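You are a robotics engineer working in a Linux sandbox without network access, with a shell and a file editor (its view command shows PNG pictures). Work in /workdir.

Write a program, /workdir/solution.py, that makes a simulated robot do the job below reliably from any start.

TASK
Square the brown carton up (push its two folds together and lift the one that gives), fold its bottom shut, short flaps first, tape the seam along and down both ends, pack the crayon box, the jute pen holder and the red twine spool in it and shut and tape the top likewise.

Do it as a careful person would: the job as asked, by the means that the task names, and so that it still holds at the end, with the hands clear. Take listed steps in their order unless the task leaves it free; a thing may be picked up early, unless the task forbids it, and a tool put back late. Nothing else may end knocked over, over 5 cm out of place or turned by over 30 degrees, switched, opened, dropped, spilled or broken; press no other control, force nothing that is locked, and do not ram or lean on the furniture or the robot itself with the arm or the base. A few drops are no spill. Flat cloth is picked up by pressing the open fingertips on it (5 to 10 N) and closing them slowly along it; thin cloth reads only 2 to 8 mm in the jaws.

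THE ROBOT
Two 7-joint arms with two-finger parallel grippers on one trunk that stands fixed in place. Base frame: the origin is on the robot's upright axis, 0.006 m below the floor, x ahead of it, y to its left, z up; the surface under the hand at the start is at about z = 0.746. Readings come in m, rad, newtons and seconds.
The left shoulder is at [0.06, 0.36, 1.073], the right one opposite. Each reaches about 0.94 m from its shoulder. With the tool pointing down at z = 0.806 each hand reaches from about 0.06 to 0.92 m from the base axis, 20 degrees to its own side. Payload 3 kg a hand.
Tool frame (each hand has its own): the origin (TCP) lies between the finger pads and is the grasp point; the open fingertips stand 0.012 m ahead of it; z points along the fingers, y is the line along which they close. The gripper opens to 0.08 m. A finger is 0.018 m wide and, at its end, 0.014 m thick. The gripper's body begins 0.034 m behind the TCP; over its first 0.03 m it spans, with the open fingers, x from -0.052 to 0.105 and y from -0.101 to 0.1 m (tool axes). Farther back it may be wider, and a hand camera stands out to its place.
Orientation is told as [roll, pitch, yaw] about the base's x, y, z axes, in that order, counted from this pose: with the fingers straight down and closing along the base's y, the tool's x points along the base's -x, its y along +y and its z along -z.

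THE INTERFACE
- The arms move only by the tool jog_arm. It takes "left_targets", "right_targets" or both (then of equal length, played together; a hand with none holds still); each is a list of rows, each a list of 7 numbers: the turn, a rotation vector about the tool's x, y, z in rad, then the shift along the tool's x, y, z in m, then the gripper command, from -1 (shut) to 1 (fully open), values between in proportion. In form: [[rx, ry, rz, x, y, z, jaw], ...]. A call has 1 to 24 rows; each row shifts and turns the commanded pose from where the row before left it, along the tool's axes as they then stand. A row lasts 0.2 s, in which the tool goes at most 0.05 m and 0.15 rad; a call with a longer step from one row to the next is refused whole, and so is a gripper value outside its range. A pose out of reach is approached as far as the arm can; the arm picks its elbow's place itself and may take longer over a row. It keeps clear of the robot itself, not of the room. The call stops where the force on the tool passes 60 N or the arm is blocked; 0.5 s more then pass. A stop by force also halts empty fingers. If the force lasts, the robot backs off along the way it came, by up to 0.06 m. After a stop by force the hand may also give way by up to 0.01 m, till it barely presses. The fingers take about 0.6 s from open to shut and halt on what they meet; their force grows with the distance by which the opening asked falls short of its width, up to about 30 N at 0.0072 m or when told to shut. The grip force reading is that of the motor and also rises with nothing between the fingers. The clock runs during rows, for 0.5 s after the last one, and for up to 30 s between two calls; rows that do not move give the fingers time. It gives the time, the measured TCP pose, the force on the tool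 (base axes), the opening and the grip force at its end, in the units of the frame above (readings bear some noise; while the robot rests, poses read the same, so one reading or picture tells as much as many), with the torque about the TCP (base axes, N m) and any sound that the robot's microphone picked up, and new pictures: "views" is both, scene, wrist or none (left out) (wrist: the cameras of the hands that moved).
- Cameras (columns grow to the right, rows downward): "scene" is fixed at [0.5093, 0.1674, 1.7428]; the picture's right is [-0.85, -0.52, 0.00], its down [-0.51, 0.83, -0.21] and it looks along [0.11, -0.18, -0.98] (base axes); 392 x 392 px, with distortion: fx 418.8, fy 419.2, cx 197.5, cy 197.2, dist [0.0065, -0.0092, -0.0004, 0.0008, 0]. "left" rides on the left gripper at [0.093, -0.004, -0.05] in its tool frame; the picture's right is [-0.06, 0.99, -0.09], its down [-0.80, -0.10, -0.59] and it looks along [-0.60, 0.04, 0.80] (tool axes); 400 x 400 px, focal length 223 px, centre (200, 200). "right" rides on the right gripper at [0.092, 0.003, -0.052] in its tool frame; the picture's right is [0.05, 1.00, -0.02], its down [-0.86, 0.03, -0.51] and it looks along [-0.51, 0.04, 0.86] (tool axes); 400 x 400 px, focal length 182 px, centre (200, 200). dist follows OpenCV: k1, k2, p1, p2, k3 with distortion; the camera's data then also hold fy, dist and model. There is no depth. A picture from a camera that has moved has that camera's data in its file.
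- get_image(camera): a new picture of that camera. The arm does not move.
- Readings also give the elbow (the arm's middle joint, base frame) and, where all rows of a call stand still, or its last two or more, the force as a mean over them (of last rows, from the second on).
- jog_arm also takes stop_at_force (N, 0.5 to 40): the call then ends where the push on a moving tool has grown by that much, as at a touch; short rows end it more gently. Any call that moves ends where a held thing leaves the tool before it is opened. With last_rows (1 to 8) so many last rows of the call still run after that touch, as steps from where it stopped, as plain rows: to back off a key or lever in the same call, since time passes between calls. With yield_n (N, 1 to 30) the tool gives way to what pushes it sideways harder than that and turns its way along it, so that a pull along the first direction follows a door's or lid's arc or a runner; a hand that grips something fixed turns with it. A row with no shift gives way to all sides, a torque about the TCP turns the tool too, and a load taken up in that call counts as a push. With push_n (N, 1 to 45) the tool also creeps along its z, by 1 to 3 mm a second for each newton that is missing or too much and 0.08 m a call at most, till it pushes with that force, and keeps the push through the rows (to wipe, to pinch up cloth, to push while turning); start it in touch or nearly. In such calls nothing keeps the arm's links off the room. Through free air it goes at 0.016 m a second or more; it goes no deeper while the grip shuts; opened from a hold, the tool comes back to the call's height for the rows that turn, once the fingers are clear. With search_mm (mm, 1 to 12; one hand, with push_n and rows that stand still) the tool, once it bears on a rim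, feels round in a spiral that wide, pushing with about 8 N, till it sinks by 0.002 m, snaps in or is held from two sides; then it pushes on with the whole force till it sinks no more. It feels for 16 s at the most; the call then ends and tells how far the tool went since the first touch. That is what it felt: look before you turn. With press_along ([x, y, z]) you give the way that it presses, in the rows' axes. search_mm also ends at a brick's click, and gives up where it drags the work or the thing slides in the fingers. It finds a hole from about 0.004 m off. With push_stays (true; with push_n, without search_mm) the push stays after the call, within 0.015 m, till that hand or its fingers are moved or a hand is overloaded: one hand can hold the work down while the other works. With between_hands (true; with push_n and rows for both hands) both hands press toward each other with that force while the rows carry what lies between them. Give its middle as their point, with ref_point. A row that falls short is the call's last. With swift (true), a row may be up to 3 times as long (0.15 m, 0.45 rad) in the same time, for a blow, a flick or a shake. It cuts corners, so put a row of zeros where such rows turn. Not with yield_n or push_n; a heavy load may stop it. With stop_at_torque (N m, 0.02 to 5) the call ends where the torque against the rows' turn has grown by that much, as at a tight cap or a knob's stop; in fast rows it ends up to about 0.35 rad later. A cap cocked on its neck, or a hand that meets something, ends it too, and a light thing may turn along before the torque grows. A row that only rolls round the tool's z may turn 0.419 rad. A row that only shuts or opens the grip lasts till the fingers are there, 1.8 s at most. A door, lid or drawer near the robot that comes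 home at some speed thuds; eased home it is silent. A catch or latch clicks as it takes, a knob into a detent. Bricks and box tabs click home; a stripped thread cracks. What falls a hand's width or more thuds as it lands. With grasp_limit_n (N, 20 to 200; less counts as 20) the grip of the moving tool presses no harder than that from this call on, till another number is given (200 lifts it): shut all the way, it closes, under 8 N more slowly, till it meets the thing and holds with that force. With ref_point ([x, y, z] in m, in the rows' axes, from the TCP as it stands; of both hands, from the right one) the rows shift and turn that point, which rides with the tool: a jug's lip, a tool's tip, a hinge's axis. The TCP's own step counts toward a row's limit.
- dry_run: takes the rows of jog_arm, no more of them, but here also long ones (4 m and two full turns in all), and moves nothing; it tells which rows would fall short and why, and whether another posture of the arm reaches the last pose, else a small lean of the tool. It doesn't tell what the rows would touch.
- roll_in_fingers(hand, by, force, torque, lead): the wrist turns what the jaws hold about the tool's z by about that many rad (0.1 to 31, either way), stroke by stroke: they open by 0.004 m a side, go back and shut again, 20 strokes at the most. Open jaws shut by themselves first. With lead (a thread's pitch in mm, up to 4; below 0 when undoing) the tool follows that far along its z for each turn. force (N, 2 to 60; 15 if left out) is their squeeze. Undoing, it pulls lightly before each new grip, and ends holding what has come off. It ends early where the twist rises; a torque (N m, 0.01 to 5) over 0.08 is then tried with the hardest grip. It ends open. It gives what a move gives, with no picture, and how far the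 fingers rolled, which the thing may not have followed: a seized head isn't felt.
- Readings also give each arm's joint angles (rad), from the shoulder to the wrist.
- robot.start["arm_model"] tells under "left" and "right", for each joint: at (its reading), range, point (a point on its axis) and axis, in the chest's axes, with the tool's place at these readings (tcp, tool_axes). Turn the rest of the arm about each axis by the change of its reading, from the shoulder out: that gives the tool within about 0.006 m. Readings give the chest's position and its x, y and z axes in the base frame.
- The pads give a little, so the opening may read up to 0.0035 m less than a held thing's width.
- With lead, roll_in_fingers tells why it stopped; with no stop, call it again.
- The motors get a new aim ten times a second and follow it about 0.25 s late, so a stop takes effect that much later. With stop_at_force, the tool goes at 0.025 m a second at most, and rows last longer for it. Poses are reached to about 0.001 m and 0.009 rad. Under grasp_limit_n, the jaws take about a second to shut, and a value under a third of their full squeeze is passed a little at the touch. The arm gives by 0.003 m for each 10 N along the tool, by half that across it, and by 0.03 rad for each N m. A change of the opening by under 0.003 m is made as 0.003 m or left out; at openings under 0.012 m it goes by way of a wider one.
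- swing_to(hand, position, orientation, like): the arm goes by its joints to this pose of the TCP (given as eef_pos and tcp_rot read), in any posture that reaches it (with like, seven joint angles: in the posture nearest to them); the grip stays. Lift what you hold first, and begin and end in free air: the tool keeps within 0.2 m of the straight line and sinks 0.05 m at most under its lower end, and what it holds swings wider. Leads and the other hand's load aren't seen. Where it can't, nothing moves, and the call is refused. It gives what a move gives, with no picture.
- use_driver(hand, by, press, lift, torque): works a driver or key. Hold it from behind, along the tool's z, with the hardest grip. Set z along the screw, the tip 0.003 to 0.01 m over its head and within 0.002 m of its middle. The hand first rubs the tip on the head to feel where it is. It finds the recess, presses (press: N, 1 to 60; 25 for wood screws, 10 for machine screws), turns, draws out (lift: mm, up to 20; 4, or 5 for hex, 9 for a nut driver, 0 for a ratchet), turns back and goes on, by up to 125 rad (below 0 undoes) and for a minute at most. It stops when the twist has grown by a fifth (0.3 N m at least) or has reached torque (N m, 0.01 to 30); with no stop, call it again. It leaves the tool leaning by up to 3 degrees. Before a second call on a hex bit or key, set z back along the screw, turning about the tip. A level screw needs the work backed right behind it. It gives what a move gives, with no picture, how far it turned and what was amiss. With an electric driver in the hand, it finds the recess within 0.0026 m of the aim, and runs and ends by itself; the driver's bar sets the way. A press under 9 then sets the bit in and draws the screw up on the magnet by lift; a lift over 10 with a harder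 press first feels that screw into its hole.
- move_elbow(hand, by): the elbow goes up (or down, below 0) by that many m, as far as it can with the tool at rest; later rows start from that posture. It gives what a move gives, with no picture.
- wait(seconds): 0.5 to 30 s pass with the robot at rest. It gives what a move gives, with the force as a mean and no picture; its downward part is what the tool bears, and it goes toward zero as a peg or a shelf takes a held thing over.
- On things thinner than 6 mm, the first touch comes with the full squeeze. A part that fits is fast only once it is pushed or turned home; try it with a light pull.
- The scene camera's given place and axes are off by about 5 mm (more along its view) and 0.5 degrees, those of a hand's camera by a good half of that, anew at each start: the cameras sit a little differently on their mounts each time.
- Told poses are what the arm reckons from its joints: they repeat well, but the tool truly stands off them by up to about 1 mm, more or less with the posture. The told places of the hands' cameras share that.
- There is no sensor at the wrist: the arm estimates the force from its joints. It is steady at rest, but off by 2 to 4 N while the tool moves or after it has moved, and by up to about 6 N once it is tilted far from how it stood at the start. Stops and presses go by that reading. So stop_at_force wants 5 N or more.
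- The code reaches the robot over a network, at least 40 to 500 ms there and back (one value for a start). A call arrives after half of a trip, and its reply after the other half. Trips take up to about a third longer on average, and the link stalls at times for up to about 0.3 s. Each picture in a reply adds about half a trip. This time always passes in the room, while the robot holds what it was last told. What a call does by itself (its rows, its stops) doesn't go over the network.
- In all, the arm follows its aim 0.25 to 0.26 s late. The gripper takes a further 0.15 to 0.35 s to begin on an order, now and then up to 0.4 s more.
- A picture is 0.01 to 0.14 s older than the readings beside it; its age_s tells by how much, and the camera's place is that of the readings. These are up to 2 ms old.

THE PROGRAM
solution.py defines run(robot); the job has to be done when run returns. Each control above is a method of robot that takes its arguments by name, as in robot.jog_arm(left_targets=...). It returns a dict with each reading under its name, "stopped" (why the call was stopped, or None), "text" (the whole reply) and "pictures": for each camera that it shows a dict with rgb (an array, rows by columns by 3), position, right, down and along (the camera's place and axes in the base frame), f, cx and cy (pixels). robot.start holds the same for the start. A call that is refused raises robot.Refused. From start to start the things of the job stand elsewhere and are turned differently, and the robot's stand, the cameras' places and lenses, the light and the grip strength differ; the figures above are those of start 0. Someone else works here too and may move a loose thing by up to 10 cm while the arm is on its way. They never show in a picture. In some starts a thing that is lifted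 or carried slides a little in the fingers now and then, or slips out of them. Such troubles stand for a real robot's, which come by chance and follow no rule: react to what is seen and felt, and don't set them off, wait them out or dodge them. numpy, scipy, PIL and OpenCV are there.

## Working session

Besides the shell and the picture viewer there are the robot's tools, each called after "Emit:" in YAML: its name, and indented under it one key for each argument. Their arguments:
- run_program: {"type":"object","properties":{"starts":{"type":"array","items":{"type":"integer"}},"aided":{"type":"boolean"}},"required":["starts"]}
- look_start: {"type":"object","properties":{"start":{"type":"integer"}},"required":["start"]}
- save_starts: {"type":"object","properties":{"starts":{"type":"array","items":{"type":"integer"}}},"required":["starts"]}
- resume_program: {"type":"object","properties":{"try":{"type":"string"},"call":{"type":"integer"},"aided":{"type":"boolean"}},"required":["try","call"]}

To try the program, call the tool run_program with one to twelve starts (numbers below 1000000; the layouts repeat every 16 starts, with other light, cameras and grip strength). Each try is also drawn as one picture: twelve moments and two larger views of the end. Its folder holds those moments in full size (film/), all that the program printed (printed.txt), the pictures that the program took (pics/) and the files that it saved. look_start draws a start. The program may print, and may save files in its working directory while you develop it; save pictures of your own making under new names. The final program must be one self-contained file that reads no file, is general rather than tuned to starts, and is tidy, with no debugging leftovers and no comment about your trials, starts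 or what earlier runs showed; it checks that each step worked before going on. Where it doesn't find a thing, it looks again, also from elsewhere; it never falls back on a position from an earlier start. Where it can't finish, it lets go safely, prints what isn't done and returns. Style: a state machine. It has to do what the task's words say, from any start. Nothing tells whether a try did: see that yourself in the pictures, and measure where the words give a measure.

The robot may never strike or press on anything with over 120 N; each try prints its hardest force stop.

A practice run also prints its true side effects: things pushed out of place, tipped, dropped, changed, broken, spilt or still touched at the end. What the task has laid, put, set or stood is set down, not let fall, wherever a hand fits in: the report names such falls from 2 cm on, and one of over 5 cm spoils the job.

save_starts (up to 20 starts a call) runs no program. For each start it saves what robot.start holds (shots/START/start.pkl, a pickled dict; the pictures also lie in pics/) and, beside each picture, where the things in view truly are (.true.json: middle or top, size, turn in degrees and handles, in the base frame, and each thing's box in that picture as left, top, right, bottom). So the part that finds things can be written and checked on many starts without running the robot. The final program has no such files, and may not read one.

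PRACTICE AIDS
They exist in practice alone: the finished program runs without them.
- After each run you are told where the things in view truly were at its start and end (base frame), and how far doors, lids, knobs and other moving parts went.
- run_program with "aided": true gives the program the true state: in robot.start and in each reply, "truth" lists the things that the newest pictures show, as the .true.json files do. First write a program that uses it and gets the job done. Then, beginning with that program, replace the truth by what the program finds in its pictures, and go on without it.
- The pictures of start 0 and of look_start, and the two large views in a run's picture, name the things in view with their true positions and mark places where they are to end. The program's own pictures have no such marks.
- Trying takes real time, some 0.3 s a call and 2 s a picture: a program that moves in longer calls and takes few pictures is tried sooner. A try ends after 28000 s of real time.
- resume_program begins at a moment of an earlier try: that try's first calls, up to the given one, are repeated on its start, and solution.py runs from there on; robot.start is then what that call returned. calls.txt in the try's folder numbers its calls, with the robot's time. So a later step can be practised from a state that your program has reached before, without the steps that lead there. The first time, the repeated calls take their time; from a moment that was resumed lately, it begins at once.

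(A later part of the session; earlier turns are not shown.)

```bash
cd /workdir && wc -l src/*.py && cat src/f_room.py
```

```text
   95 src/a_geom.py
  161 src/b_vision.py
   90 src/c_shapes.py
  118 src/d_carton.py
   85 src/dev.py
  154 src/e_hands.py
  334 src/f_room.py
  770 src/g_job.py
 1807 total
LEANS = (-20, 0, 25, 45)


class Thing:
    """Something that is picked up. Its discs (x, y, radius, height) cover it; grips are hand poses in its frame."""

    sizes = slack = ()
    period, squeeze, sure, hand, place = 0, 20, 0.27, "left", None

    def find(self, views, around, shifts, step):
        return search(views, self.shape(*self.sizes), around, shifts, step, self.period / 2, 15)[0]

    def cover(self):
        discs = np.array(self.discs(), float)
        discs[:, :2] = self.place.world(discs[:, :3] * (1, 1, 0))[:, :2]
        return discs

    def hull(self, place=None):
        rims = [circle((x, y, z), radius + 0.003, 12)[:, :3] for x, y, radius, height in self.discs() for z in (0, height)]
        return (place or self.place).world(np.vstack(rims))

    def working_grips(self):
        return self.grips()

    def tumbles(self):
        """The thing in the other ways in which it may lie after a fall."""
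        return []


class Gun(Thing):
    name, period, squeeze, sure, hand, width = "tape gun", 360, 200, 0.45, "right", 0.022

    def shape(self):
        return GUN

    def discs(self):
        return [(*GUN_HUB[:2], 0.056, 0.06), (0.145, -0.012, 0.035, 0.056), (*GUN_ROLLER[:2], 0.02, 0.056),
                *((x, 0, 0.016, 0.042) for x in (-0.095, -0.06, -0.025, 0.01))]

    def grips(self):
        return [Frame((GUN_GRIP, 0, 0.029), tool_axes(-Z, -X), 0.06)]

    def tumbles(self):
        yield FlippedGun()
        for spin, side in ((68, -99), (141, -99), (-83, 83)):
            by_roll = [Frame(vec(*GUN_HUB[:2], 0.028) + 0.036 * toward(side), tool_axes(-toward(side), toward(side + quarter)), OPEN)
                       for quarter in (-90, 90)]
            yield Toppled(self, GUN_EDGEWISE, spin, by_roll, 0.054, 45)


class CrayonBox(Thing):
    name, period, sure = "crayon box", 180, 0.22
    sizes, slack, shape = (0.05, 0.025, 0.024), (0.004, 0.002, 0.002), staticmethod(box_shape)
    width = property(lambda self: 2 * self.sizes[1])

    def discs(self):
        return [(x, 0, 0.033, self.sizes[2]) for x in (-0.028, 0.028)]

    def grips(self, leans=LEANS, off_middle=0.0, depth=0.004):
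        return [Frame((end * off_middle, 0, self.sizes[2] - depth), leaning(-end * X, lean, end * X), self.width + 0.022)
                for end in (1, -1) for lean in leans]

    def working_grips(self):
        """Near either end and leaning back over the box, as the hand has to lean to get down into the carton."""
        return self.grips([10], 0.033, 0)


class Round(Thing):
    width = property(lambda self: 2 * self.sizes[0])

    def discs(self):
        return [(0, 0, *self.sizes)]

    def grips(self, leans=LEANS):
        return [Frame((0, 0, self.sizes[1] - 0.01), leaning(-toward(yaw), lean, toward(yaw)), min(self.width + 0.022, OPEN))
                for yaw in range(0, 360, 15) for lean in leans]

    def working_grips(self):
        return self.grips([self.lean])

    def tumbles(self):
        grip = Frame((0, 0, self.sizes[1] - 0.014), leaning(X, 45, X), OPEN)
        yield Toppled(self, lying_shape(*self.sizes, self.red), 0, [grip], self.width, 20)


class Spool(Round):
    name, lean, sure, red = "twine spool", 26, 0.4, True
    sizes, slack, shape = (0.0245, 0.043), (0.0015, 0.0015), staticmethod(spool_shape)


class Holder(Round):
    name, lean, sure, red = "pen holder", -5, 0.33, False
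    sizes, slack, shape = (0.028, 0.071), (0.003, 0.005), staticmethod(holder_shape)


class Toppled(Thing):
    """A thing that lies on the rim of its first disc, spun about it by so many degrees."""

    period = 360

    def __init__(self, thing, shape, spin, grips, width, askew):
        self.name, self.hand, self.squeeze, self.width, self.askew = thing.name, thing.hand, thing.squeeze, width, askew
        x, y, self.radius, _ = thing.discs()[0]
        self.middle, axes = vec(x, y, 0), turn(Y, -90) @ turn(Z, spin)
        self.lie = Frame(self.radius * Z - axes @ self.middle, axes)
        self.own_shape, self.own_grips = shape, grips

    def shape(self):
        return posed(self.own_shape, self.lie)

    def grips(self):
        return [carried(self.lie, grip) for grip in self.own_grips]

    def ways(self, grip):
        """The hand's way up from here, and down to where the thing is let go: askew, but so that it sinks on its foot."""
        axes = self.lie.axes.T @ grip.axes
        onward = toward(bearing(axes[:, 2]))
        rim, tilt = self.middle + self.radius * onward, turn(np.cross(Z, onward), self.askew)
        last = Frame(rim + tilt @ (self.lie.local(grip.point) - rim), tilt @ axes, 0)
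        return [grip.shifted(0.1 * Z, 0)], [last.shifted(0.12 * Z), last]


class FlippedGun(Thing):
    """The tape gun with its plate up."""

    name, period, hand, width = Gun.name, Gun.period, Gun.hand, Gun.width

    def shape(self):
        return posed(GUN_FROM_BELOW, Frame(0.058 * Z, turn(X, 180)))

    def grips(self):
        return [Frame((-0.088, 0, 0.023), tool_axes(-Z, end * X), 0.06) for end in (-1, 1)]

    def ways(self, grip):
        """Held lightly by the end of its handle, it swings between the fingers: up to hang, and down on its other side."""
        length = GUN_ROLLER[0] - grip.point[0]

        def raised(angle, axes):
            return Frame((GUN_ROLLER[0] - length * cos(angle), 0, 0.029 * cos(angle) + (length + 0.012) * sin(angle)), axes, 0)

        up = [raised(angle, grip.axes) for angle in range(10, 91, 10)]
        down = [raised(angle, turn(Y, -angle / 3) @ turn(Z, 180) @ grip.axes) for angle in range(80, -1, -10)]
        return [*up, up[-1].shifted(0.03 * Z)], [down[0].shifted(0.03 * Z), *down]


def carried(place, grip):
    return Frame(place.world(grip.point), place.axes @ grip.axes, grip.gap)


def twist(hand, axes):
    """By how many degrees a hand that points down is turned from where it is most at ease."""
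    return abs(wrap(bearing(axes[:, 0]) - HANDS[hand] * 110))


def hand_balls(pose):
    """Balls that cover a hand: their middles in the base frame, and their radii."""
    balls = [(0, y, z, 0.024) for y in np.linspace(-0.08, 0.08, 7) for z in (-0.056, -0.09)]
    balls += [(0, side * (pose.gap / 2 + y), z, 0.01) for side in (-1, 1) for y, z in ((0.006, 0.003), (0.017, -0.024))]
    balls += [(0.09, 0, -0.063, 0.022), (-0.04, 0, -0.06, 0.02), (0, 0, -0.15, 0.05), (0, 0, -0.22, 0.055)]
    balls = np.array(balls)
    return pose.world(balls[:, :3]), balls[:, 3]


def beyond(place, points, x0, y0, x1, y1):
    """The distance of points from an oblong that is given in a frame."""
    local = place.local(points)[..., :2]
    return np.linalg.norm(local - np.clip(local, (x0, y0), (x1, y1)), axis=-1)


class Room:
    """Where everything stands, and where there is room."""

    SHOULDERS = {"left": vec(0.06, 0.36, 1.073), "right": vec(0.06, -0.36, 1.073)}

    def __init__(self):
        self.table = self.leaflet = self.flat = self.work = self.rolling = None
        self.backed = HANDS["left"]
        self.gun, self.box, self.spool, self.holder = Gun(), CrayonBox(), Spool(), Holder()
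        self.loose = [self.gun, self.spool, self.holder, self.box]

    @property
    def goods(self):
        """What is still to be packed, in order."""
        return [thing for thing in (self.box, self.spool, self.holder) if thing in self.loose]

    def set_height(self, z):
        for place in (self.table, self.leaflet, self.flat, *(thing.place for thing in self.loose)):
            place.point[2] = z

    def from_leaflet(self, points):
        x, y, z = np.moveaxis(self.leaflet.local(points), -1, 0)
        face = (z * LEAFLET_LEAN - x * LEAFLET_TOP) / np.hypot(LEAFLET_LEAN, LEAFLET_TOP)
        return np.max([face, np.abs(y) - LEAFLET_HALF, x - LEAFLET_DEPTH, z - LEAFLET_TOP], 0)

    def from_rim(self, points):
        x, y, _ = np.moveaxis(self.table.local(points), -1, 0)
        return np.minimum(x, TABLE_HALF - np.abs(y))

    def from_wall(self, points):
        """The distance from the wall along the table's left end, and from the window sill in front of it."""
        x, y, _ = np.moveaxis(self.table.local(points), -1, 0)
        return TABLE_HALF - y - SILL * (x < 0.05)

    def wrist_room(self, points):
        """What is left between the wall and the widest part of a wrist at these points."""
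        return self.from_wall(points) - 0.13

    def from_thing(self, thing, points):
        discs = thing.cover()
        aside = np.linalg.norm(points[..., None, :2] - discs[:, :2], axis=-1) - discs[:, 2]
        return np.maximum(aside, points[..., None, 2] - self.table.point[2] - discs[:, 3]).min(-1)

    def others(self, thing=None):
        return [other for other in self.loose if other.place and not (thing and other.name == thing.name)]

    def clearance(self, points, but=None):
        things = [self.from_thing(thing, points) for thing in self.others(but)]
        return np.min([self.from_leaflet(points), self.from_wall(points), *things], 0)

    def from_flat(self, points):
        return beyond(self.flat, points, -FLAT_DEPTH, -FLAT_HALF, FLAT_DEPTH, FLAT_HALF)

    def from_work(self, points, thing):
        """A thing's distance from where carton and hands pass low over the table, also to take the gun and the crayon box."""
        tall = thing is self.holder
        zones = [*product((self.work, self.rolling), [(-0.14, -0.24, 0.14, 0.21), (-0.05, -0.31, 0.08, 0.4 if tall else 0.3)]),
                 *((low.place, (-0.05, -0.105, 0.05, 0.105)) for low in (self.gun, self.box) if tall and low in self.loose)]
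        if thing is self.box:  # behind the carton, the forearm would come down on the flaps
            behind = 2 * self.rolling.point - self.forearm(thing.hand, self.rolling.point)
            zones.append((Place(behind, self.rolling.yaw), (0, -0.13, 0.16, 0.13)))
        for _, x, way in self.slides():
            zones += product(way, [(-FLAT_DEPTH, -FLAT_HALF, FLAT_DEPTH, FLAT_HALF), (x - 0.03, -0.255, x + 0.03, 0.255)])
        return np.min([beyond(place, points, *bounds) for place, bounds in zones], 0)

    def slides(self):
        """How the flat carton gets to where it is squared: which hands, at what x on its folds, through which places.

        While only one hand reaches, that one pushes it on, and steers it by pushing off the middle."""
        flat, goal = self.flat, self.squaring
        for _ in range(4):
            if all(self.stretch(hand, flat.at(FOLD_GRIP, side * 0.125, 0.22)) < 0.79 for hand, side in HANDS.items()):
                break
            hand, yaw = self.nearer_hand(flat.point), np.clip(goal.yaw - flat.yaw, -25, 25)
            way = [flat, *flat.way_to(flat.moved(yaw=yaw / 2).moved(y=-0.07 * HANDS[hand], yaw=yaw / 2))]
            yield [hand], -HANDS[hand] * yaw / 280, way
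            flat = way[-1]
        yield list(HANDS), FOLD_GRIP, [flat, *flat.way_to(goal)]

    @property
    def squaring(self):
        return self.rolling.moved(y=-0.035 * self.backed)

    def stretch(self, hand, points):
        return np.linalg.norm(points - self.SHOULDERS[hand], axis=-1)

    def forearm(self, hand, wrist):
        """Where the forearm ends beside a wrist."""
        return wrist + 0.088 * toward(bearing(self.SHOULDERS[hand] - wrist))

    def nearer_hand(self, point):
        return min(HANDS, key=lambda hand: self.stretch(hand, point))

    def lookout(self, hand, point):
        """The spot nearest to a point that a hand reaches above all that stands on the table."""
        spots = self.table.moved(0.25, z=0.31).world(square_grid(0.25, TABLE_HALF, 0.02))
        stretch = self.stretch(hand, spots + WRIST * Z)
        spots = spots[(self.wrist_room(spots) > 0.02) & (stretch > 0.38) & (stretch < 0.72)]
        return spots[np.linalg.norm(spots - point, axis=1).argmin()]

    def bare_spot(self):
        """A hand, and a spot within its reach where it can touch the table."""
        spots = self.flat.world(square_grid(0.3, 0.45, 0.01))
        centres, radii = hand_balls(Frame(TIP * Z, DOWN, 0.02))
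        free = np.min([(self.clearance(spots[:, None] + centres) - radii).min(1),
                       self.from_flat(spots) - 0.02, self.from_rim(spots) - 0.02], 0)
        merits = {hand: np.minimum(free, 0.04) - 10 * (self.stretch(hand, spots + 0.22 * Z) - 0.5) ** 4 for hand in HANDS}
        hand = max(HANDS, key=lambda hand: merits[hand].max())
        return hand, spots[merits[hand].argmax()]

    def choose_work_place(self):
        """The place and heading for the standing carton that leaves the arms and the tape gun most room.

        Rolling the carton over takes more width, and is done farther along the table if the wall is near."""
        spots = vec(0.57, -0.1, self.table.point[2]) + square_grid(0.2, 0.45, 0.005)
        choices = []
        for heading in range(-30, 21, 2):
            def at(*offset):
                return spots + turn(Z, heading) @ offset

            wants = [(self.from_rim(spots), 0.125), (self.from_rim(at(0, 0.15, 0)), 0.02), (self.from_rim(at(0, -0.22, 0)), 0.02),
                     *((self.from_leaflet(at(*point)), 0.02) for point in
                       [(0.35, -0.034, 0.145), (0.35, -0.11, 0.145), (0.32, -0.29, 0.17),
                        (0.13, 0.15, 0), (0.13, -0.03, 0), (0.13, -0.22, 0), (0.09, -0.45, 0.07)]),
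                     (self.from_wall(at(0.08, 0.45, 0)), 0), (self.from_thing(self.gun, spots), 0.17),
                     (np.linalg.norm(spots - self.gun.place.point, axis=1), 0.24),
                     (0.765, self.stretch("right", at(0.262, -0.2, 0.32))), (self.stretch("right", at(-0.28, -0.18, 0.2)), 0.295),
                     (0.77, self.stretch("left", at(-0.07, 0, 0.45))), (spots[:, 0], 0.38 + 0.43 * spots[:, 1] - 0.012 * heading),
                     (3 * self.stretch("right", at(-0.365, 0, 0.375)), 3 * 0.165)]
            cost = sum(np.maximum(need - have, 0) ** 2 for have, need in wants)
            cost += 0.005 * (np.sum((spots[:, :2] - (0.58, 0)) ** 2, 1) + (0.004 * heading) ** 2)
            choices.append((cost.min(), heading, spots[cost.argmin()]))
        _, heading, spot = min(choices)
        self.work = Place(spot, heading)
        self.rolling = Place(spot - max(0.045 - self.from_wall(self.work.at(0.08, 0.45)), 0) * self.table.left, heading)
        for thing in self.goods:
            thing.hand = "left" if self.stretch("left", self.rolling.at(z=0.33)) < 0.74 else "right"

    def in_the_way(self, thing):
        discs = thing.cover()
        points = np.column_stack([discs[:, :2], np.full(len(discs), self.table.point[2])])
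        return (self.from_work(points, thing) - discs[:, 2]).min() < 0

    def parking(self, thing, grip):
        """The nearest place for a thing that is off the work and leaves room to take it again."""
        spots = self.table.at(0.25) + square_grid(0.25, TABLE_HALF, 0.015) @ self.table.axes.T
        discs, (balls, radii) = np.array(thing.discs()), hand_balls(grip)
        yaws = range(-60, 61, 10) if thing is self.gun else thing.place.yaw + np.arange(0, 360, 15)
        choices = []
        for yaw in yaws:
            points = spots[:, None] + (discs[:, :3] * (1, 1, 0)) @ turn(Z, yaw).T
            wants = [(self.from_work(points, thing), 0.015, 3), (self.from_rim(points), 0.02, 3),
                     (self.clearance(points, thing), 0.035, 3), (self.clearance(points, thing), 0.08, 0.1)]
            cost = sum(weight * np.maximum(need - (have - discs[:, 2]).min(1), 0) for have, need, weight in wants)
            cost += 3 * np.maximum(radii + 0.005 - self.clearance(spots[:, None] + balls @ turn(Z, yaw).T, thing), 0).max(1)
            wrists = spots + turn(Z, yaw) @ grip.at(z=-WRIST)
            stretch = self.stretch(thing.hand, wrists + 0.09 * Z)
            cost += np.maximum([stretch - 0.7, 0.33 - stretch, 0.015 - self.wrist_room(wrists)], 0).sum(0)
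            cost += 0.02 * np.linalg.norm(spots - thing.place.point, axis=1) + 0.00002 * abs(wrap(yaw - thing.place.yaw))
            cost += 0.001 * max(twist(thing.hand, turn(Z, yaw) @ grip.axes) - (120 if thing is self.gun else 80), 0)
            choices.append((cost.min(), yaw, spots[cost.argmin()]))
        _, yaw, spot = min(choices)
        return Place(spot, yaw)
```

```bash
cd /workdir && cat src/e_hands.py
```

```text
class Setback(Exception):
    """A step did not go as it should."""


class Shortfall(Setback):
    """A hand did not get to its pose, though it met nothing."""


class Hands:
    """Moves the two hands through poses in the base frame and takes their pictures."""

    POSTURE = [0, 0, 0, 2.2, 0, 1.2, -0.5]

    def __init__(self, robot):
        self.robot, self.state = robot, robot.start
        self.aim = {hand: self.pose(hand) for hand in HANDS}
        self.mount_error = dict.fromkeys(HANDS, np.zeros(3))
        self.heard, self.trail = "", []

    def pose(self, hand):
        axes = Rotation.from_euler("xyz", self.state[hand + "_tcp_rot"]).as_matrix() @ DOWN
        return Frame(self.state[hand + "_eef_pos"], axes, self.state[hand + "_finger_gap"])

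    def force(self, hand):
        return np.array(self.state[hand + "_wrist_force"])

    @staticmethod
    def row(start, end):
        spin = Rotation.from_matrix(start.axes.T @ end.axes).as_rotvec()
        jaw = 1 if end.gap is None else np.clip(2 * end.gap / OPEN - 1, -1, 1)
        return [*map(float, spin), *map(float, start.local(end.point)), float(jaw)]

    def steps(self, ways, step, spin):
        """Divides the hands' ways into equally many short steps."""
        poses = {hand: [self.aim[hand]] for hand in ways}
        for i in range(max(map(len, ways.values()))):
            legs = {hand: (poses[hand][-1], way[min(i, len(way) - 1)]) for hand, way in ways.items()}
            rows = {hand: np.array(self.row(*leg)) for hand, leg in legs.items()}
            count = 1 + int(max(max(np.linalg.norm(r[:3]) / spin, np.linalg.norm(r[3:6]) / step) for r in rows.values()))
            for hand, (start, end) in legs.items():
                poses[hand] += [Frame(start.world(rows[hand][3:6] * k),
                                      start.axes @ Rotation.from_rotvec(rows[hand][:3] * k).as_matrix(),
                                      start.gap if end.gap is None else end.gap)
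                                for k in np.arange(1, count + 1) / count]
        return poses

    def move(self, ways, step=0.04, spin=0.14, **options):
        """Runs the hands along their ways. With stop_at_force it tells whether they touched; other stops are setbacks."""
        for hand, way in ways.items():
            self.unwind(hand, way[0])
        poses = self.steps(ways, step, spin)
        for first in range(0, max(map(len, poses.values())) - 1, 24):
            part = {hand: poses[hand][first:first + 25] for hand in ways}
            rows = {hand + "_targets": [self.row(a, b) for a, b in zip(way, way[1:])] for hand, way in part.items()}
            self.state = self.robot.jog_arm(**rows, **options)
            lines = self.state["text"].splitlines()
            self.heard += " ".join(line for line in lines if line.startswith("heard"))
            stopped = self.state["stopped"] or next((line for line in lines if "leant on" in line), None)
            self.aim.update({hand: way[-1] for hand, way in part.items()})
            astray = [hand for hand in ways if stopped or self.fell_short(hand)]
            for hand in HANDS if self.state["stopped"] else astray:
                self.aim[hand] = self.pose(hand).shifted(0, self.aim[hand].gap)
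            for hand in astray:
                reached = np.argmin([np.linalg.norm(pose.point - self.aim[hand].point) for pose in part[hand]])
                part[hand] = part[hand][:reached + 1]
            self.trail.append(part)
            if stopped and "as much as was asked" in stopped:
                return True
            if astray:
                raise Setback(stopped) if stopped else Shortfall(f"the {astray[0]} hand fell short")
        return False

    def unwind(self, hand, goal):
        """Before a long roll, turns the wrist to the middle of its range, so that it goes the right way round."""
        now = self.aim[hand]
        first, last = (wrap(bearing(pose.axes[:, 0]) - HANDS[hand] * 130) for pose in (now, goal))
        if max(now.axes[2, 2], goal.axes[2, 2]) < -0.6 and first * last < -1 and abs(first - last) > 160:
            self.one(hand, Frame(now.point, turn(Z, -first) @ now.axes))

    def retrace(self):
        """Goes back along the way that the hands came since the trail was last cleared."""
        trail, self.trail = self.trail, []
        for part in trail[::-1]:
            with suppress(Setback):
                self.move({hand: way[::-1] for hand, way in part.items()})
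        self.trail = []

    def fell_short(self, hand):
        miss = np.array(self.row(self.pose(hand), self.aim[hand]))
        give = 0.007 + 0.0007 * np.linalg.norm(self.force(hand))
        return np.linalg.norm(miss[3:6]) > give or np.linalg.norm(miss[:3]) > 0.1

    def one(self, hand, *way, **options):
        return self.move({hand: way}, **options)

    def both(self, way_of, **options):
        """Moves both hands along way_of(side), side being 1 for the left hand and -1 for the right."""
        return self.move({hand: way_of(side) for hand, side in HANDS.items()}, **options)

    def grip(self, hand, gap, **options):
        """Opens or shuts the fingers and gives the opening that they reach."""
        self.one(hand, *[self.aim[hand].shifted(0, gap)] * 3, **options)
        return self.pose(hand).gap

    def reaches(self, hand, *way):
        rows = [self.row(a, b) for a, b in zip((self.aim[hand], *way), way)]
        return "fall short" not in self.robot.dry_run(**{hand + "_targets": rows})["text"]

    def relax(self, hand, pose, posture=POSTURE):
        """Brings a hand that is in free air to a pose, with the arm as near as it gets to a posture."""
        angles = Rotation.from_matrix(pose.axes @ DOWN).as_euler("xyz")
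        try:
            self.state = self.robot.swing_to(hand=hand, position=pose.point.tolist(), orientation=angles.tolist(),
                                             like=list(map(float, posture)))
        except self.robot.Refused:
            return
        self.aim[hand] = pose.shifted(0, self.aim[hand].gap)
        if self.fell_short(hand):
            self.aim[hand] = self.pose(hand).shifted(0, self.aim[hand].gap)

    def raise_elbow(self, hand):
        """Brings in an elbow that has swung out to the side."""
        with suppress(self.robot.Refused):
            self.state = self.robot.move_elbow(hand=hand, by=0.1)
            self.aim[hand] = self.pose(hand).shifted(0, self.aim[hand].gap)

    def roll_upper_arm(self, hand, least=-np.pi, most=np.pi):
        """Rolls the upper arm to within these angles (rad, outward), in short swings so that the hand hardly moves."""
        for _ in range(4):
            joints = np.array(self.state[hand + "_joint angles"])
            lack = np.clip(joints[2], least, most) - joints[2]
            if abs(lack) > 0.1:
                self.relax(hand, self.aim[hand], joints + np.clip(lack, -0.35, 0.35) * vec(-0.8, 0, 1, 0, -0.5, 0, 0))

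    def picture(self, camera):
        return self.robot.get_image(camera=camera)["pictures"][camera]

    def view(self, hand):
        return View(self.picture(hand), self.pose(hand), self.mount_error[hand])


def leaning(outward, lean, camera):
    """Fingers down, the wrist leaning toward `outward` by so many degrees."""
    return turn(np.cross(Z, outward), lean) @ tool_axes(-Z, camera)


def touching(axes, gap, point, normal, fingers=(-1, 1)):
    """The pose in which the given fingertips stand over a point and just touch the plane through it."""
    tips = np.array([(x, side * y, TIP) for side in fingers for x in (-0.009, 0.009)
                     for y in (gap / 2, gap / 2 + 0.014)]) @ axes.T
    middle = tips.mean(0)
    return Frame(point - middle + normal * ((middle - tips) @ normal).max(), axes, gap)
```

```bash
cd /workdir && sed -n 1,400p src/g_job.py
```

```text
ROLLER, LEG, FAR_PITCH, NEAR_PITCH = vec(GUN_GRIP - GUN_ROLLER[0], GUN_ROLLER[1], 0), 0.044, -36, 66


class Job:
    """The job as a state machine: each state is a method that does one step, checks it and gives the next state."""

    def __init__(self, robot):
        self.hands, self.room = Hands(robot), Room()
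        self.carton = self.gun_home = self.held = self.lost = None
        self.taped, self.setbacks = set(), Counter()
        self.lookouts = cycle([(0.36, 0.27, 1.2), (0.4, 0.22, 1.14), (0.32, 0.32, 1.15)])

    # Looking

    def rest(self, place, height, bearings=(130, -130)):
        """Both hands go to either side above a place, and give their views of it."""
        poses = {hand: Frame(place.point + 0.2 * outward + height * Z, leaning(outward, 5, outward), OPEN)
                 for hand, outward in zip(HANDS, (toward(place.yaw + angle) for angle in bearings))}
        with suppress(Shortfall):
            self.hands.move({hand: [pose] for hand, pose in poses.items()})
        for hand, pose in poses.items():
            self.hands.relax(hand, pose)
        self.hands.trail.clear()
        return [self.hands.view(hand) for hand in HANDS]

    def stand_back(self):
        """Raises the hands out of the scene camera's way, to another place each time."""
        x, y, z = next(self.lookouts)
        self.hands.both(lambda side: [Frame((x, side * y, z), DOWN, OPEN)])
        self.hands.trail.clear()

    def make_way(self, hand):
        """Takes the other hand out of this one's way."""
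        other, side = next(pair for pair in HANDS.items() if pair[0] != hand)
        self.hands.one(other, Frame((0.35, side * 0.27, 1.08), self.hands.aim[other].axes))

    def see_flat(self):
        room = self.room
        views = self.rest(Place(room.flat.point, room.flat.yaw / 2), 0.3)
        score, place = search(views, FLAT, room.flat, square_grid(0.13, 0.13, 0.012), 0.012, 45, 5)[0]
        if score < 0.25:
            raise Setback("the flat carton is not where it was")
        shift, room.flat = place.distance(room.flat), place
        return shift

    def see_carton(self, views=None, **expected):
        carton = replace(self.carton, **expected)
        for bearings in ((130, -130), (90, -90), (160, -50)):
            score, seen = carton.fitted(views or self.rest(carton.place, 0.34 if carton.upright else 0.4, bearings))
            if score > 0.26:
                self.carton = seen
                return seen
            views = None
        raise Setback("the carton does not stand as it should")

    def see_thing(self, thing, span=0.13):
        """Looks for a thing near where it was, from where its hand is, and tells whether it is there."""
        views = [self.hands.view(thing.hand)]
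        shifts = square_grid(span, span, 0.008)
        near = thing.find(views, thing.place, square_grid(0.016, 0.016, 0.008), 0.008)
        far = thing.find(views, thing.place, shifts[self.room.clearance(thing.place.world(shifts), thing) > 0.015], 0.008)
        score, place = far if far[0] > near[0] + 0.08 * (near[0] > thing.sure) else near
        if score > thing.sure:
            place, thing.sizes = polish(views, thing.shape, place, type(thing).sizes, thing.slack)
            thing.place = Place(place.point, place.yaw if thing.period else thing.place.yaw)
        return score > thing.sure

    def seek(self, forms, views, near=None, beside=None):
        """The score, place and form of the best match on the table, near a place or else where beside(spots) > 0."""
        room, step = self.room, 0.024 if forms[0] is self.room.gun else 0.012
        bodies = [room.leaflet.world(LEAFLET[:, :3]), *(thing.hull() for thing in room.others(forms[0]))]
        for view, body in product(views, bodies + ([self.carton.hull()] if self.carton else [])):
            view.hide(body)
        middle = near or room.table.moved(0.28)
        shifts = square_grid(0.17, 0.17, step) if near else square_grid(0.29, TABLE_HALF, step)
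        free = room.clearance(middle.world(shifts), forms[0]) > 0.015
        if beside:
            free &= beside(middle.world(shifts)) > 0
        return max(((*form.find(views, middle, shifts[free], step), form) for form in forms), key=lambda found: found[0])

    def look_down(self, place):
        """Two views of a place from the nearer hand, turned two ways."""
        hand = self.room.nearer_hand(place.point)
        self.make_way(hand)
        for camera in (HANDS[hand] * Y, -X):
            self.hands.one(hand, Frame(self.room.lookout(hand, place.point), tool_axes(-Z, camera), OPEN))
            yield self.hands.view(hand)

    def hunt(self, thing):
        """Looks for a thing where it was last and then all over the table, and gives it as it lies, if it is found."""
        forms, tried = [thing, *thing.tumbles()], []
        place = Place((*thing.place.point[:2], self.room.table.point[2]))
        for _ in range(4):
            if tried:
                self.stand_back()
                views = [View(self.hands.picture("scene")), *map(self.hands.view, HANDS)]
                place = self.seek(forms, views, beside=lambda spots: np.linalg.norm(spots[:, None] - tried, axis=2).min(1) - 0.06)[1]
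            tried.append(place.point)
            score, place, form = self.seek(forms, list(self.look_down(place)), near=place)
            self.hands.trail.clear()
            if score > form.sure:
                thing.place = form.place = place
                return form
        return None

    # Getting ready

    def survey(self):
        hands, room = self.hands, self.room
        start = hands.robot.start["pictures"]
        shots = {hand: [(View(start[hand]), hands.pose(hand))] for hand in HANDS}
        self.stand_back()
        views = [View(hands.picture("scene"))]
        for hand in HANDS:
            picture = hands.picture(hand)
            hands.mount_error[hand] = mount_error(shots[hand] + [(View(picture), hands.pose(hand))])
            views.append(View(picture, hands.pose(hand), hands.mount_error[hand]))
        score, flat = search(views, FLAT, Place((0.58, 0, 0.74)), square_grid(0.24, 0.62, 0.024), 0.024, 72, 8, 20)[0]
        views += self.rest(Place(flat.point, bearing(flat.point)), 0.36)
        near = square_grid(0.03, 0.03, 0.006)
        score, flat = max((search(views[1:], FLAT, flat.moved(z=z), near, 0.006, 6, 2, 1)[0]
                           for z in np.arange(-0.03, 0.031, 0.004)), key=lambda pair: pair[0])
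        if score < 0.25:
            raise Setback("the flat carton is not to be seen")
        room.flat = flat
        front = Place(flat.point, bearing(flat.point)).moved(-0.2)
        room.table = search(views, TABLE, front, square_grid(0.2, 0.3, 0.03), 0.03, 36, 4, 20)[0][1]
        room.leaflet = search(views, LEAFLET, room.table.moved(0.42), square_grid(0.18, 0.36, 0.024), 0.024, 42, 7, 20)[0][1]
        for thing in room.loose:
            score, thing.place, _ = self.seek([thing], views, beside=room.from_flat)
            if score < thing.sure / 2:
                raise Setback(f"the {thing.name} is not to be seen")
        return self.feel_table

    def feel_table(self):
        hands, room = self.hands, self.room
        self.stand_back()
        hand, spot = room.bare_spot()
        pose = Frame(spot + TIP * Z, DOWN, 0.02)
        hands.one(hand, pose.shifted(0.2 * Z), pose.shifted(0.015 * Z))
        if not hands.one(hand, pose.shifted(-0.015 * Z), step=0.002, stop_at_force=6):
            raise Setback("the table is not where it was seen")
        room.set_height(hands.pose(hand).point[2] - TIP)
        hands.one(hand, pose.shifted(0.25 * Z))
        self.gun_home = room.gun.place
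        room.choose_work_place()
        return self.make_room

    def make_room(self):
        room = self.room
        for thing in (room.gun, room.holder, room.spool, room.box):
            if room.in_the_way(thing):
                self.park(thing)
                if room.in_the_way(thing):
                    raise Setback(f"there is no room for the {thing.name}")
                return self.make_room
        return self.slide

    def slide(self):
        """The hands slide the flat carton by its folds to where it is squared."""
        room = self.room
        if self.see_flat() > 0.03:
            return self.make_room
        if room.flat.near(room.squaring, 0.012, 3):
            return self.square
        used, x, way = next(room.slides())
        if len(used) == 1:
            self.make_way(used[0])

        def hold(side, off, height):
            axes = leaning(side * Y, 7, -X)
            return Frame(vec(x, side * (FLAT_HALF + off), height) - axes @ (0, side * OPEN / 2, TIP), axes, OPEN)

        def through(*stations, **pace):
            self.hands.move({hand: [carried(place, hold(HANDS[hand], *how)) for place, *how in stations] for hand in used}, **pace)

        through((way[0], 0.008, 0.13), (way[0], 0.008, 0.025))
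        through((way[0], 0.008, 0.002), (way[0], -0.004, 0.002), step=0.005)
        through(*((place, -0.004, 0.002) for place in way[1:]), (way[-1], 0.008, 0.006), (way[-1], 0.008, 0.1),
                step=0.015, spin=0.08)
        room.flat = way[-1]
        return self.slide

    # Picking and placing

    def clearance(self, points, thing):
        return np.minimum(self.room.clearance(points, thing), self.carton.distance(points) if self.carton else 1)

    def hand_clearance(self, pose, thing):
        wrist, (centres, radii) = pose.at(z=-WRIST), hand_balls(pose)
        forearm = self.carton.distance(self.room.forearm(thing.hand, wrist)) - 0.08 if self.carton else 1
        return min(*(self.clearance(centres, thing) - radii), self.room.wrist_room(wrist), forearm)

    def choose_grip(self, thing, grips):
        """The grip, if any, that has room and comes most easily to the thing's hand."""
        def cost(grip):
            pose = carried(thing.place, grip)
            return 30 * max(0.015 - self.hand_clearance(pose, thing), 0) + (twist(thing.hand, pose.axes) / 250) ** 2 + grip.axes[2, 2]

        for grip in sorted(grips, key=cost):
            pose = carried(thing.place, grip)
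            if self.hand_clearance(pose, thing) < -0.015:
                break
            if self.room.stretch(thing.hand, pose.at(z=-WRIST)) < 0.79 and self.hands.reaches(thing.hand, pose.shifted(0.22 * Z), pose):
                return grip
        return None

    def approach(self, thing, grips):
        """Brings the hand to just above a thing, looking at it twice on the way, and gives the grip out of grips()."""
        hands, seen = self.hands, True
        for _ in range(4):
            grip = seen and self.choose_grip(thing, grips())
            if not grip:
                break
            hands.one(thing.hand, carried(thing.place, grip).shifted(0.22 * Z))
            hands.raise_elbow(thing.hand)
            hands.trail.clear()
            for height in (0.13, 0.05):
                was = thing.place
                hands.one(thing.hand, carried(was, grip).shifted(height * Z), step=0.025)
                seen = self.see_thing(thing)
                if not (seen and was.near(thing.place, 0.02, 15)):
                    break
            else:
                return grip
            hands.retrace()
        self.lost = self.lost or thing
        raise Setback(f"the {thing.name} is " + ("out of reach" if seen else "not where it was seen"))

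    def take(self, thing, grips=None):
        hands, hand, grip = self.hands, thing.hand, self.approach(thing, grips or thing.grips)
        pose = carried(thing.place, grip)
        if hands.one(hand, pose.shifted(0.04 * Z), pose, step=0.005, stop_at_force=8):
            self.lost = self.lost or thing
            raise Setback(f"the fingers met something on the way down to the {thing.name}")
        if abs(hands.grip(hand, 0, grasp_limit_n=thing.squeeze) - thing.width) > 0.008:
            raise Setback(f"the fingers did not get the {thing.name}")
        self.held = thing
        return grip

    def put(self, pose, place, deeper=0.002):
        """Lowers what is held to a pose of the hand, or until it stands, and leaves it at that place."""
        hands, thing, hand = self.hands, self.held, self.held.hand
        if self.lost_hold():
            raise Setback(f"the {thing.name} has slipped out")
        hands.one(hand, pose.shifted(0.02 * Z, 0), step=0.02)
        hands.one(hand, pose.shifted(-deeper * Z, 0), step=0.003, stop_at_force=8)
        hands.grip(hand, hands.pose(hand).gap + 0.014)
        hands.trail.clear()
        self.held, thing.place = None, place
        out = hands.aim[hand].shifted(-0.08 * abs(pose.axes[2, 1]) * pose.axes[:, 2])  # from under it, if a finger is there
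        hands.one(hand, out, out.shifted(0.2 * Z), step=0.025)

    def park(self, thing, place=None):
        """Carries a thing out of the way, or to a place, as low as the others allow, and sets it down."""
        def merit(lift):
            steps = [step.moved(z=lift) for step in way]
            return min(0, *(self.hand_clearance(carried(step, grip), thing) for step in steps),
                       *(self.clearance(thing.hull(step), thing).min() - 0.012 for step in steps)) - 0.02 * lift

        self.make_way(thing.hand)
        grip = self.take(thing)
        way = [thing.place, *thing.place.way_to(place or self.room.parking(thing, grip))]
        lift = max((0.085 if thing is self.room.gun else 0.02, 0.09, 0.15, 0.22, 0.29), key=merit)
        self.hands.one(thing.hand, *(carried(step, grip).shifted(lift * Z, 0) for step in way), step=0.025)
        self.put(carried(way[-1], grip), way[-1])

    # Squaring the carton and turning it

    def square(self):
        """One hand backs a fold while the other pushes the opposite fold toward it and lifts it, if it gives."""
        hands, flat, side = self.hands, self.room.flat, self.room.backed
        backer, lifter = list(HANDS)[::side]
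        outward = side * flat.left

        def fold(angle):
            return flat.point + outward * (FLAT_HALF - 0.04 * min(1, 1 - cos(angle)))

        def backing(angle, push, rise=0.0):
            lean = np.clip((angle - 50) / 2, 0, 22)
            height = 0.001 + 0.018 * sin(lean)
            block = vec(0.046 * cos(lean) - 0.055 * sin(lean), height + 0.046 * sin(lean) + 0.055 * cos(lean))
            inward = min(-BOARD * sin(angle), ((block[1] - BOARD) * cos(angle) - BOARD) / sin(angle) - block[0])
            axes = leaning(outward, lean, outward)
            return Frame(fold(angle) - outward * (inward + push) + Z * (height + rise) - axes @ (-0.009, 0, TIP), axes, 0.04)

        def lifting(angle, push, rise=0.0):
            axes = leaning(-outward, 4.5, -flat.ahead)
            pad = fold(angle) - outward * (0.22 + 0.15 * cos(angle) + BOARD * sin(angle) - push)
            return Frame(pad + Z * (0.003 + 0.15 * sin(angle) + rise) - axes @ (0, -side * OPEN / 2, TIP), axes, OPEN)

        def through(stations, step=0.005):
            hands.move({backer: [backing(*s) for s in stations], lifter: [lifting(*s) for s in stations]}, step=step)

        through([(2, -0.015, 0.15), (2, -0.008, 0.02), (2, -0.008)], 0.03)
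        through([(2, 0.01), (4, 0.014), (7, 0.016), (10, 0.012)])
        through([(15, 0.008), (20, 0.006), (30, 0.005), (40, 0.004), (48, 0.003)])
        if np.linalg.norm(hands.force(lifter)) > 16:
            self.room.backed = -side
            raise Setback(f"the {lifter} fold does not give")
        through([(angle, 0.003) for angle in range(60, 91, 10)])
        hands.move({backer: [backing(97, 0.003)], lifter: [lifting(97, 0.003, -0.003)]}, step=0.005)
        hands.one(backer, backing(97, -0.012), backing(97, -0.02, 0.003), backing(97, -0.025, 0.04),
                  backing(97, -0.1, 0.15), backing(97, -0.14, 0.25))
        hands.one(lifter, *(lifting(angle, 0, -0.004) for angle in (100, 110, 120, 127, 133, 127, 120, 110, 100, 90)),
                  lifting(90, -0.005, 0.05), step=0.01)
        self.carton = Carton(Place(fold(90) - 0.11 * outward, flat.yaw), "lying", skew=14 * side)
        return self.stand_up

    def roll_over(self, half, grasp, release, tilt):
        """Both hands squeeze the carton, lift it, roll its near side up and set it on the rolling place, which it gives.

        grasp and release are where the fingertips are at first and at last, as (ahead, up) from the carton's place."""
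        hands, place = self.hands, self.carton.place
        goal = Place(self.room.rolling.point, place.yaw)
        start, target = place.at(grasp[0], 0, grasp[1]), goal.at(release[0], 0, release[1])
        top = vec(*(start + target)[:2] / 2, place.point[2] + 0.192)

        def squeeze(side, point, roll, reach=half - 0.003):
            camera, dip = Z * sin(roll) - place.ahead * cos(roll), tilt * roll / 90
            axes = tool_axes(-side * place.left * cos(dip) - camera * sin(dip), camera)
            return Frame(point + side * place.left * (reach + 0.009 * sin(dip)) - axes @ (0, 0, TIP), axes, 0.03)

        def above(side, off, rise, lean):
            outward = side * place.left
            return Frame(start + (half + off) * outward + rise * Z, leaning(outward, lean, -place.ahead), 0.03)

        def beside(side, rise):
            return squeeze(side, start + rise * Z, 0, half + 0.025 + 0.12 * max(sin(-side * self.carton.skew), 0))

        hands.both(lambda side: [above(side, 0.11, 0.16, 0), above(side, 0.06, 0.14, 50)])
        hands.raise_elbow("left")
        hands.both(lambda side: [beside(side, 0.11)])
        hands.raise_elbow("left")
        hands.both(lambda side: [beside(side, 0)])
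        hands.both(lambda side: [squeeze(side, start, 0)], step=0.005)
        hands.both(lambda side: [squeeze(side, top, roll) for roll in range(0, 91, 10)]
                   + [squeeze(side, target + 0.01 * Z, 90)], step=0.02, spin=0.1)
        hands.both(lambda side: [squeeze(side, target, 90), squeeze(side, target, 90, half + 0.025)], step=0.004)
        hands.trail.clear()
        hands.both(lambda side: [squeeze(side, vec(*target[:2], place.point[2] + 0.28), 90, half + 0.035)])
        return goal

    def stand_up(self):
        if abs(self.see_carton().skew) > 35:
            raise Setback("the carton does not stay square")
        place = self.roll_over(HALF_LENGTH, (0, 0.118), (0.04, 0.129), 0)
        self.see_carton(place=place, stance="across", skew=0)
        return self.fold_short

    def tip_on_end(self):
        place = self.roll_over(HALF_WIDTH, (0, 0.129), (0.035, 0.114), 8)
        self.see_carton(place=place.moved(0.035), stance="on end")
        return self.set_upright

    def set_upright(self):
        place = self.roll_over(HALF_WIDTH, (-0.035, 0.145), (0.031, 0.09), 8)
        self.see_carton(place=place, stance="along", upright=True, flaps=(0, 0, 0, 0), shut=False)
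        return self.spread

    def bring_back(self):
        """The hands straddle two opposite corners of a carton that has been pushed away, and slide it to the work place."""
        place, work = self.carton.place, self.room.work

        def hold(side, off, rise=0.0):
            outward, corner = side * toward(135), vec(-side * HALF_LENGTH, side * HALF_WIDTH, self.carton.top - 0.018 + rise)
            return touching(leaning(outward, 12 if side > 0 else 0, outward), 0.05, corner + (off - 0.025) * outward, outward)

        def through(*stations, **pace):
            self.hands.both(lambda side: [carried(at, hold(side, *how)) for at, *how in stations], **pace)

        through((place, 0.018, 0.08), (place, 0.018))
        through(*((at, -0.002) for at in (place, *place.way_to(work))), (work, 0.018), step=0.008)
        self.hands.trail.clear()
        through((work, 0.018, 0.12))
        if not self.see_carton(place=work).place.near(work, 0.03, 10):
            raise Setback("the carton did not come along")
        return self.tape

    def swivel(self, stance):
        """The right hand pinches a long flap and turns the carton by a quarter, back onto the work place."""
        carton, work = self.carton, self.room.work
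        outward, quarter = (X, -90) if carton.stance == "across" else (-Y, 90)
        axes = tool_axes(-Z, np.cross(outward, Z))
        pinch = Frame(outward * HALF_WIDTH + Z * (carton.top + 0.058), axes, 0)
        lean = -0.06 * sin(carton.flaps[3]) * outward
        first = carried(carton.place, pinch.shifted(lean, 0.06))
        self.hands.move({"left": [self.hands.aim["left"].shifted(0.12 * carton.place.left)],
                         "right": [first.shifted(0.08 * Z), first]})
        self.hands.one("right", carried(carton.place, pinch.shifted(0, 0.04)), step=0.01)
        if not 0.0015 < self.hands.grip("right", 0, grasp_limit_n=200) < 0.006:
            raise Setback("the fingers did not get the flap")
        self.hands.one("right", *(carried(place, pinch) for place in carton.place.way_to(work.moved(yaw=quarter), 20)))
        self.hands.grip("right", 0.05)
        self.hands.one("right", self.hands.aim["right"].shifted(0.08 * Z))
        self.see_carton(place=work, stance=stance)

    # The flaps

    def on_flap(self, side, angle, radius, lean, off=0.0, face=1):
```

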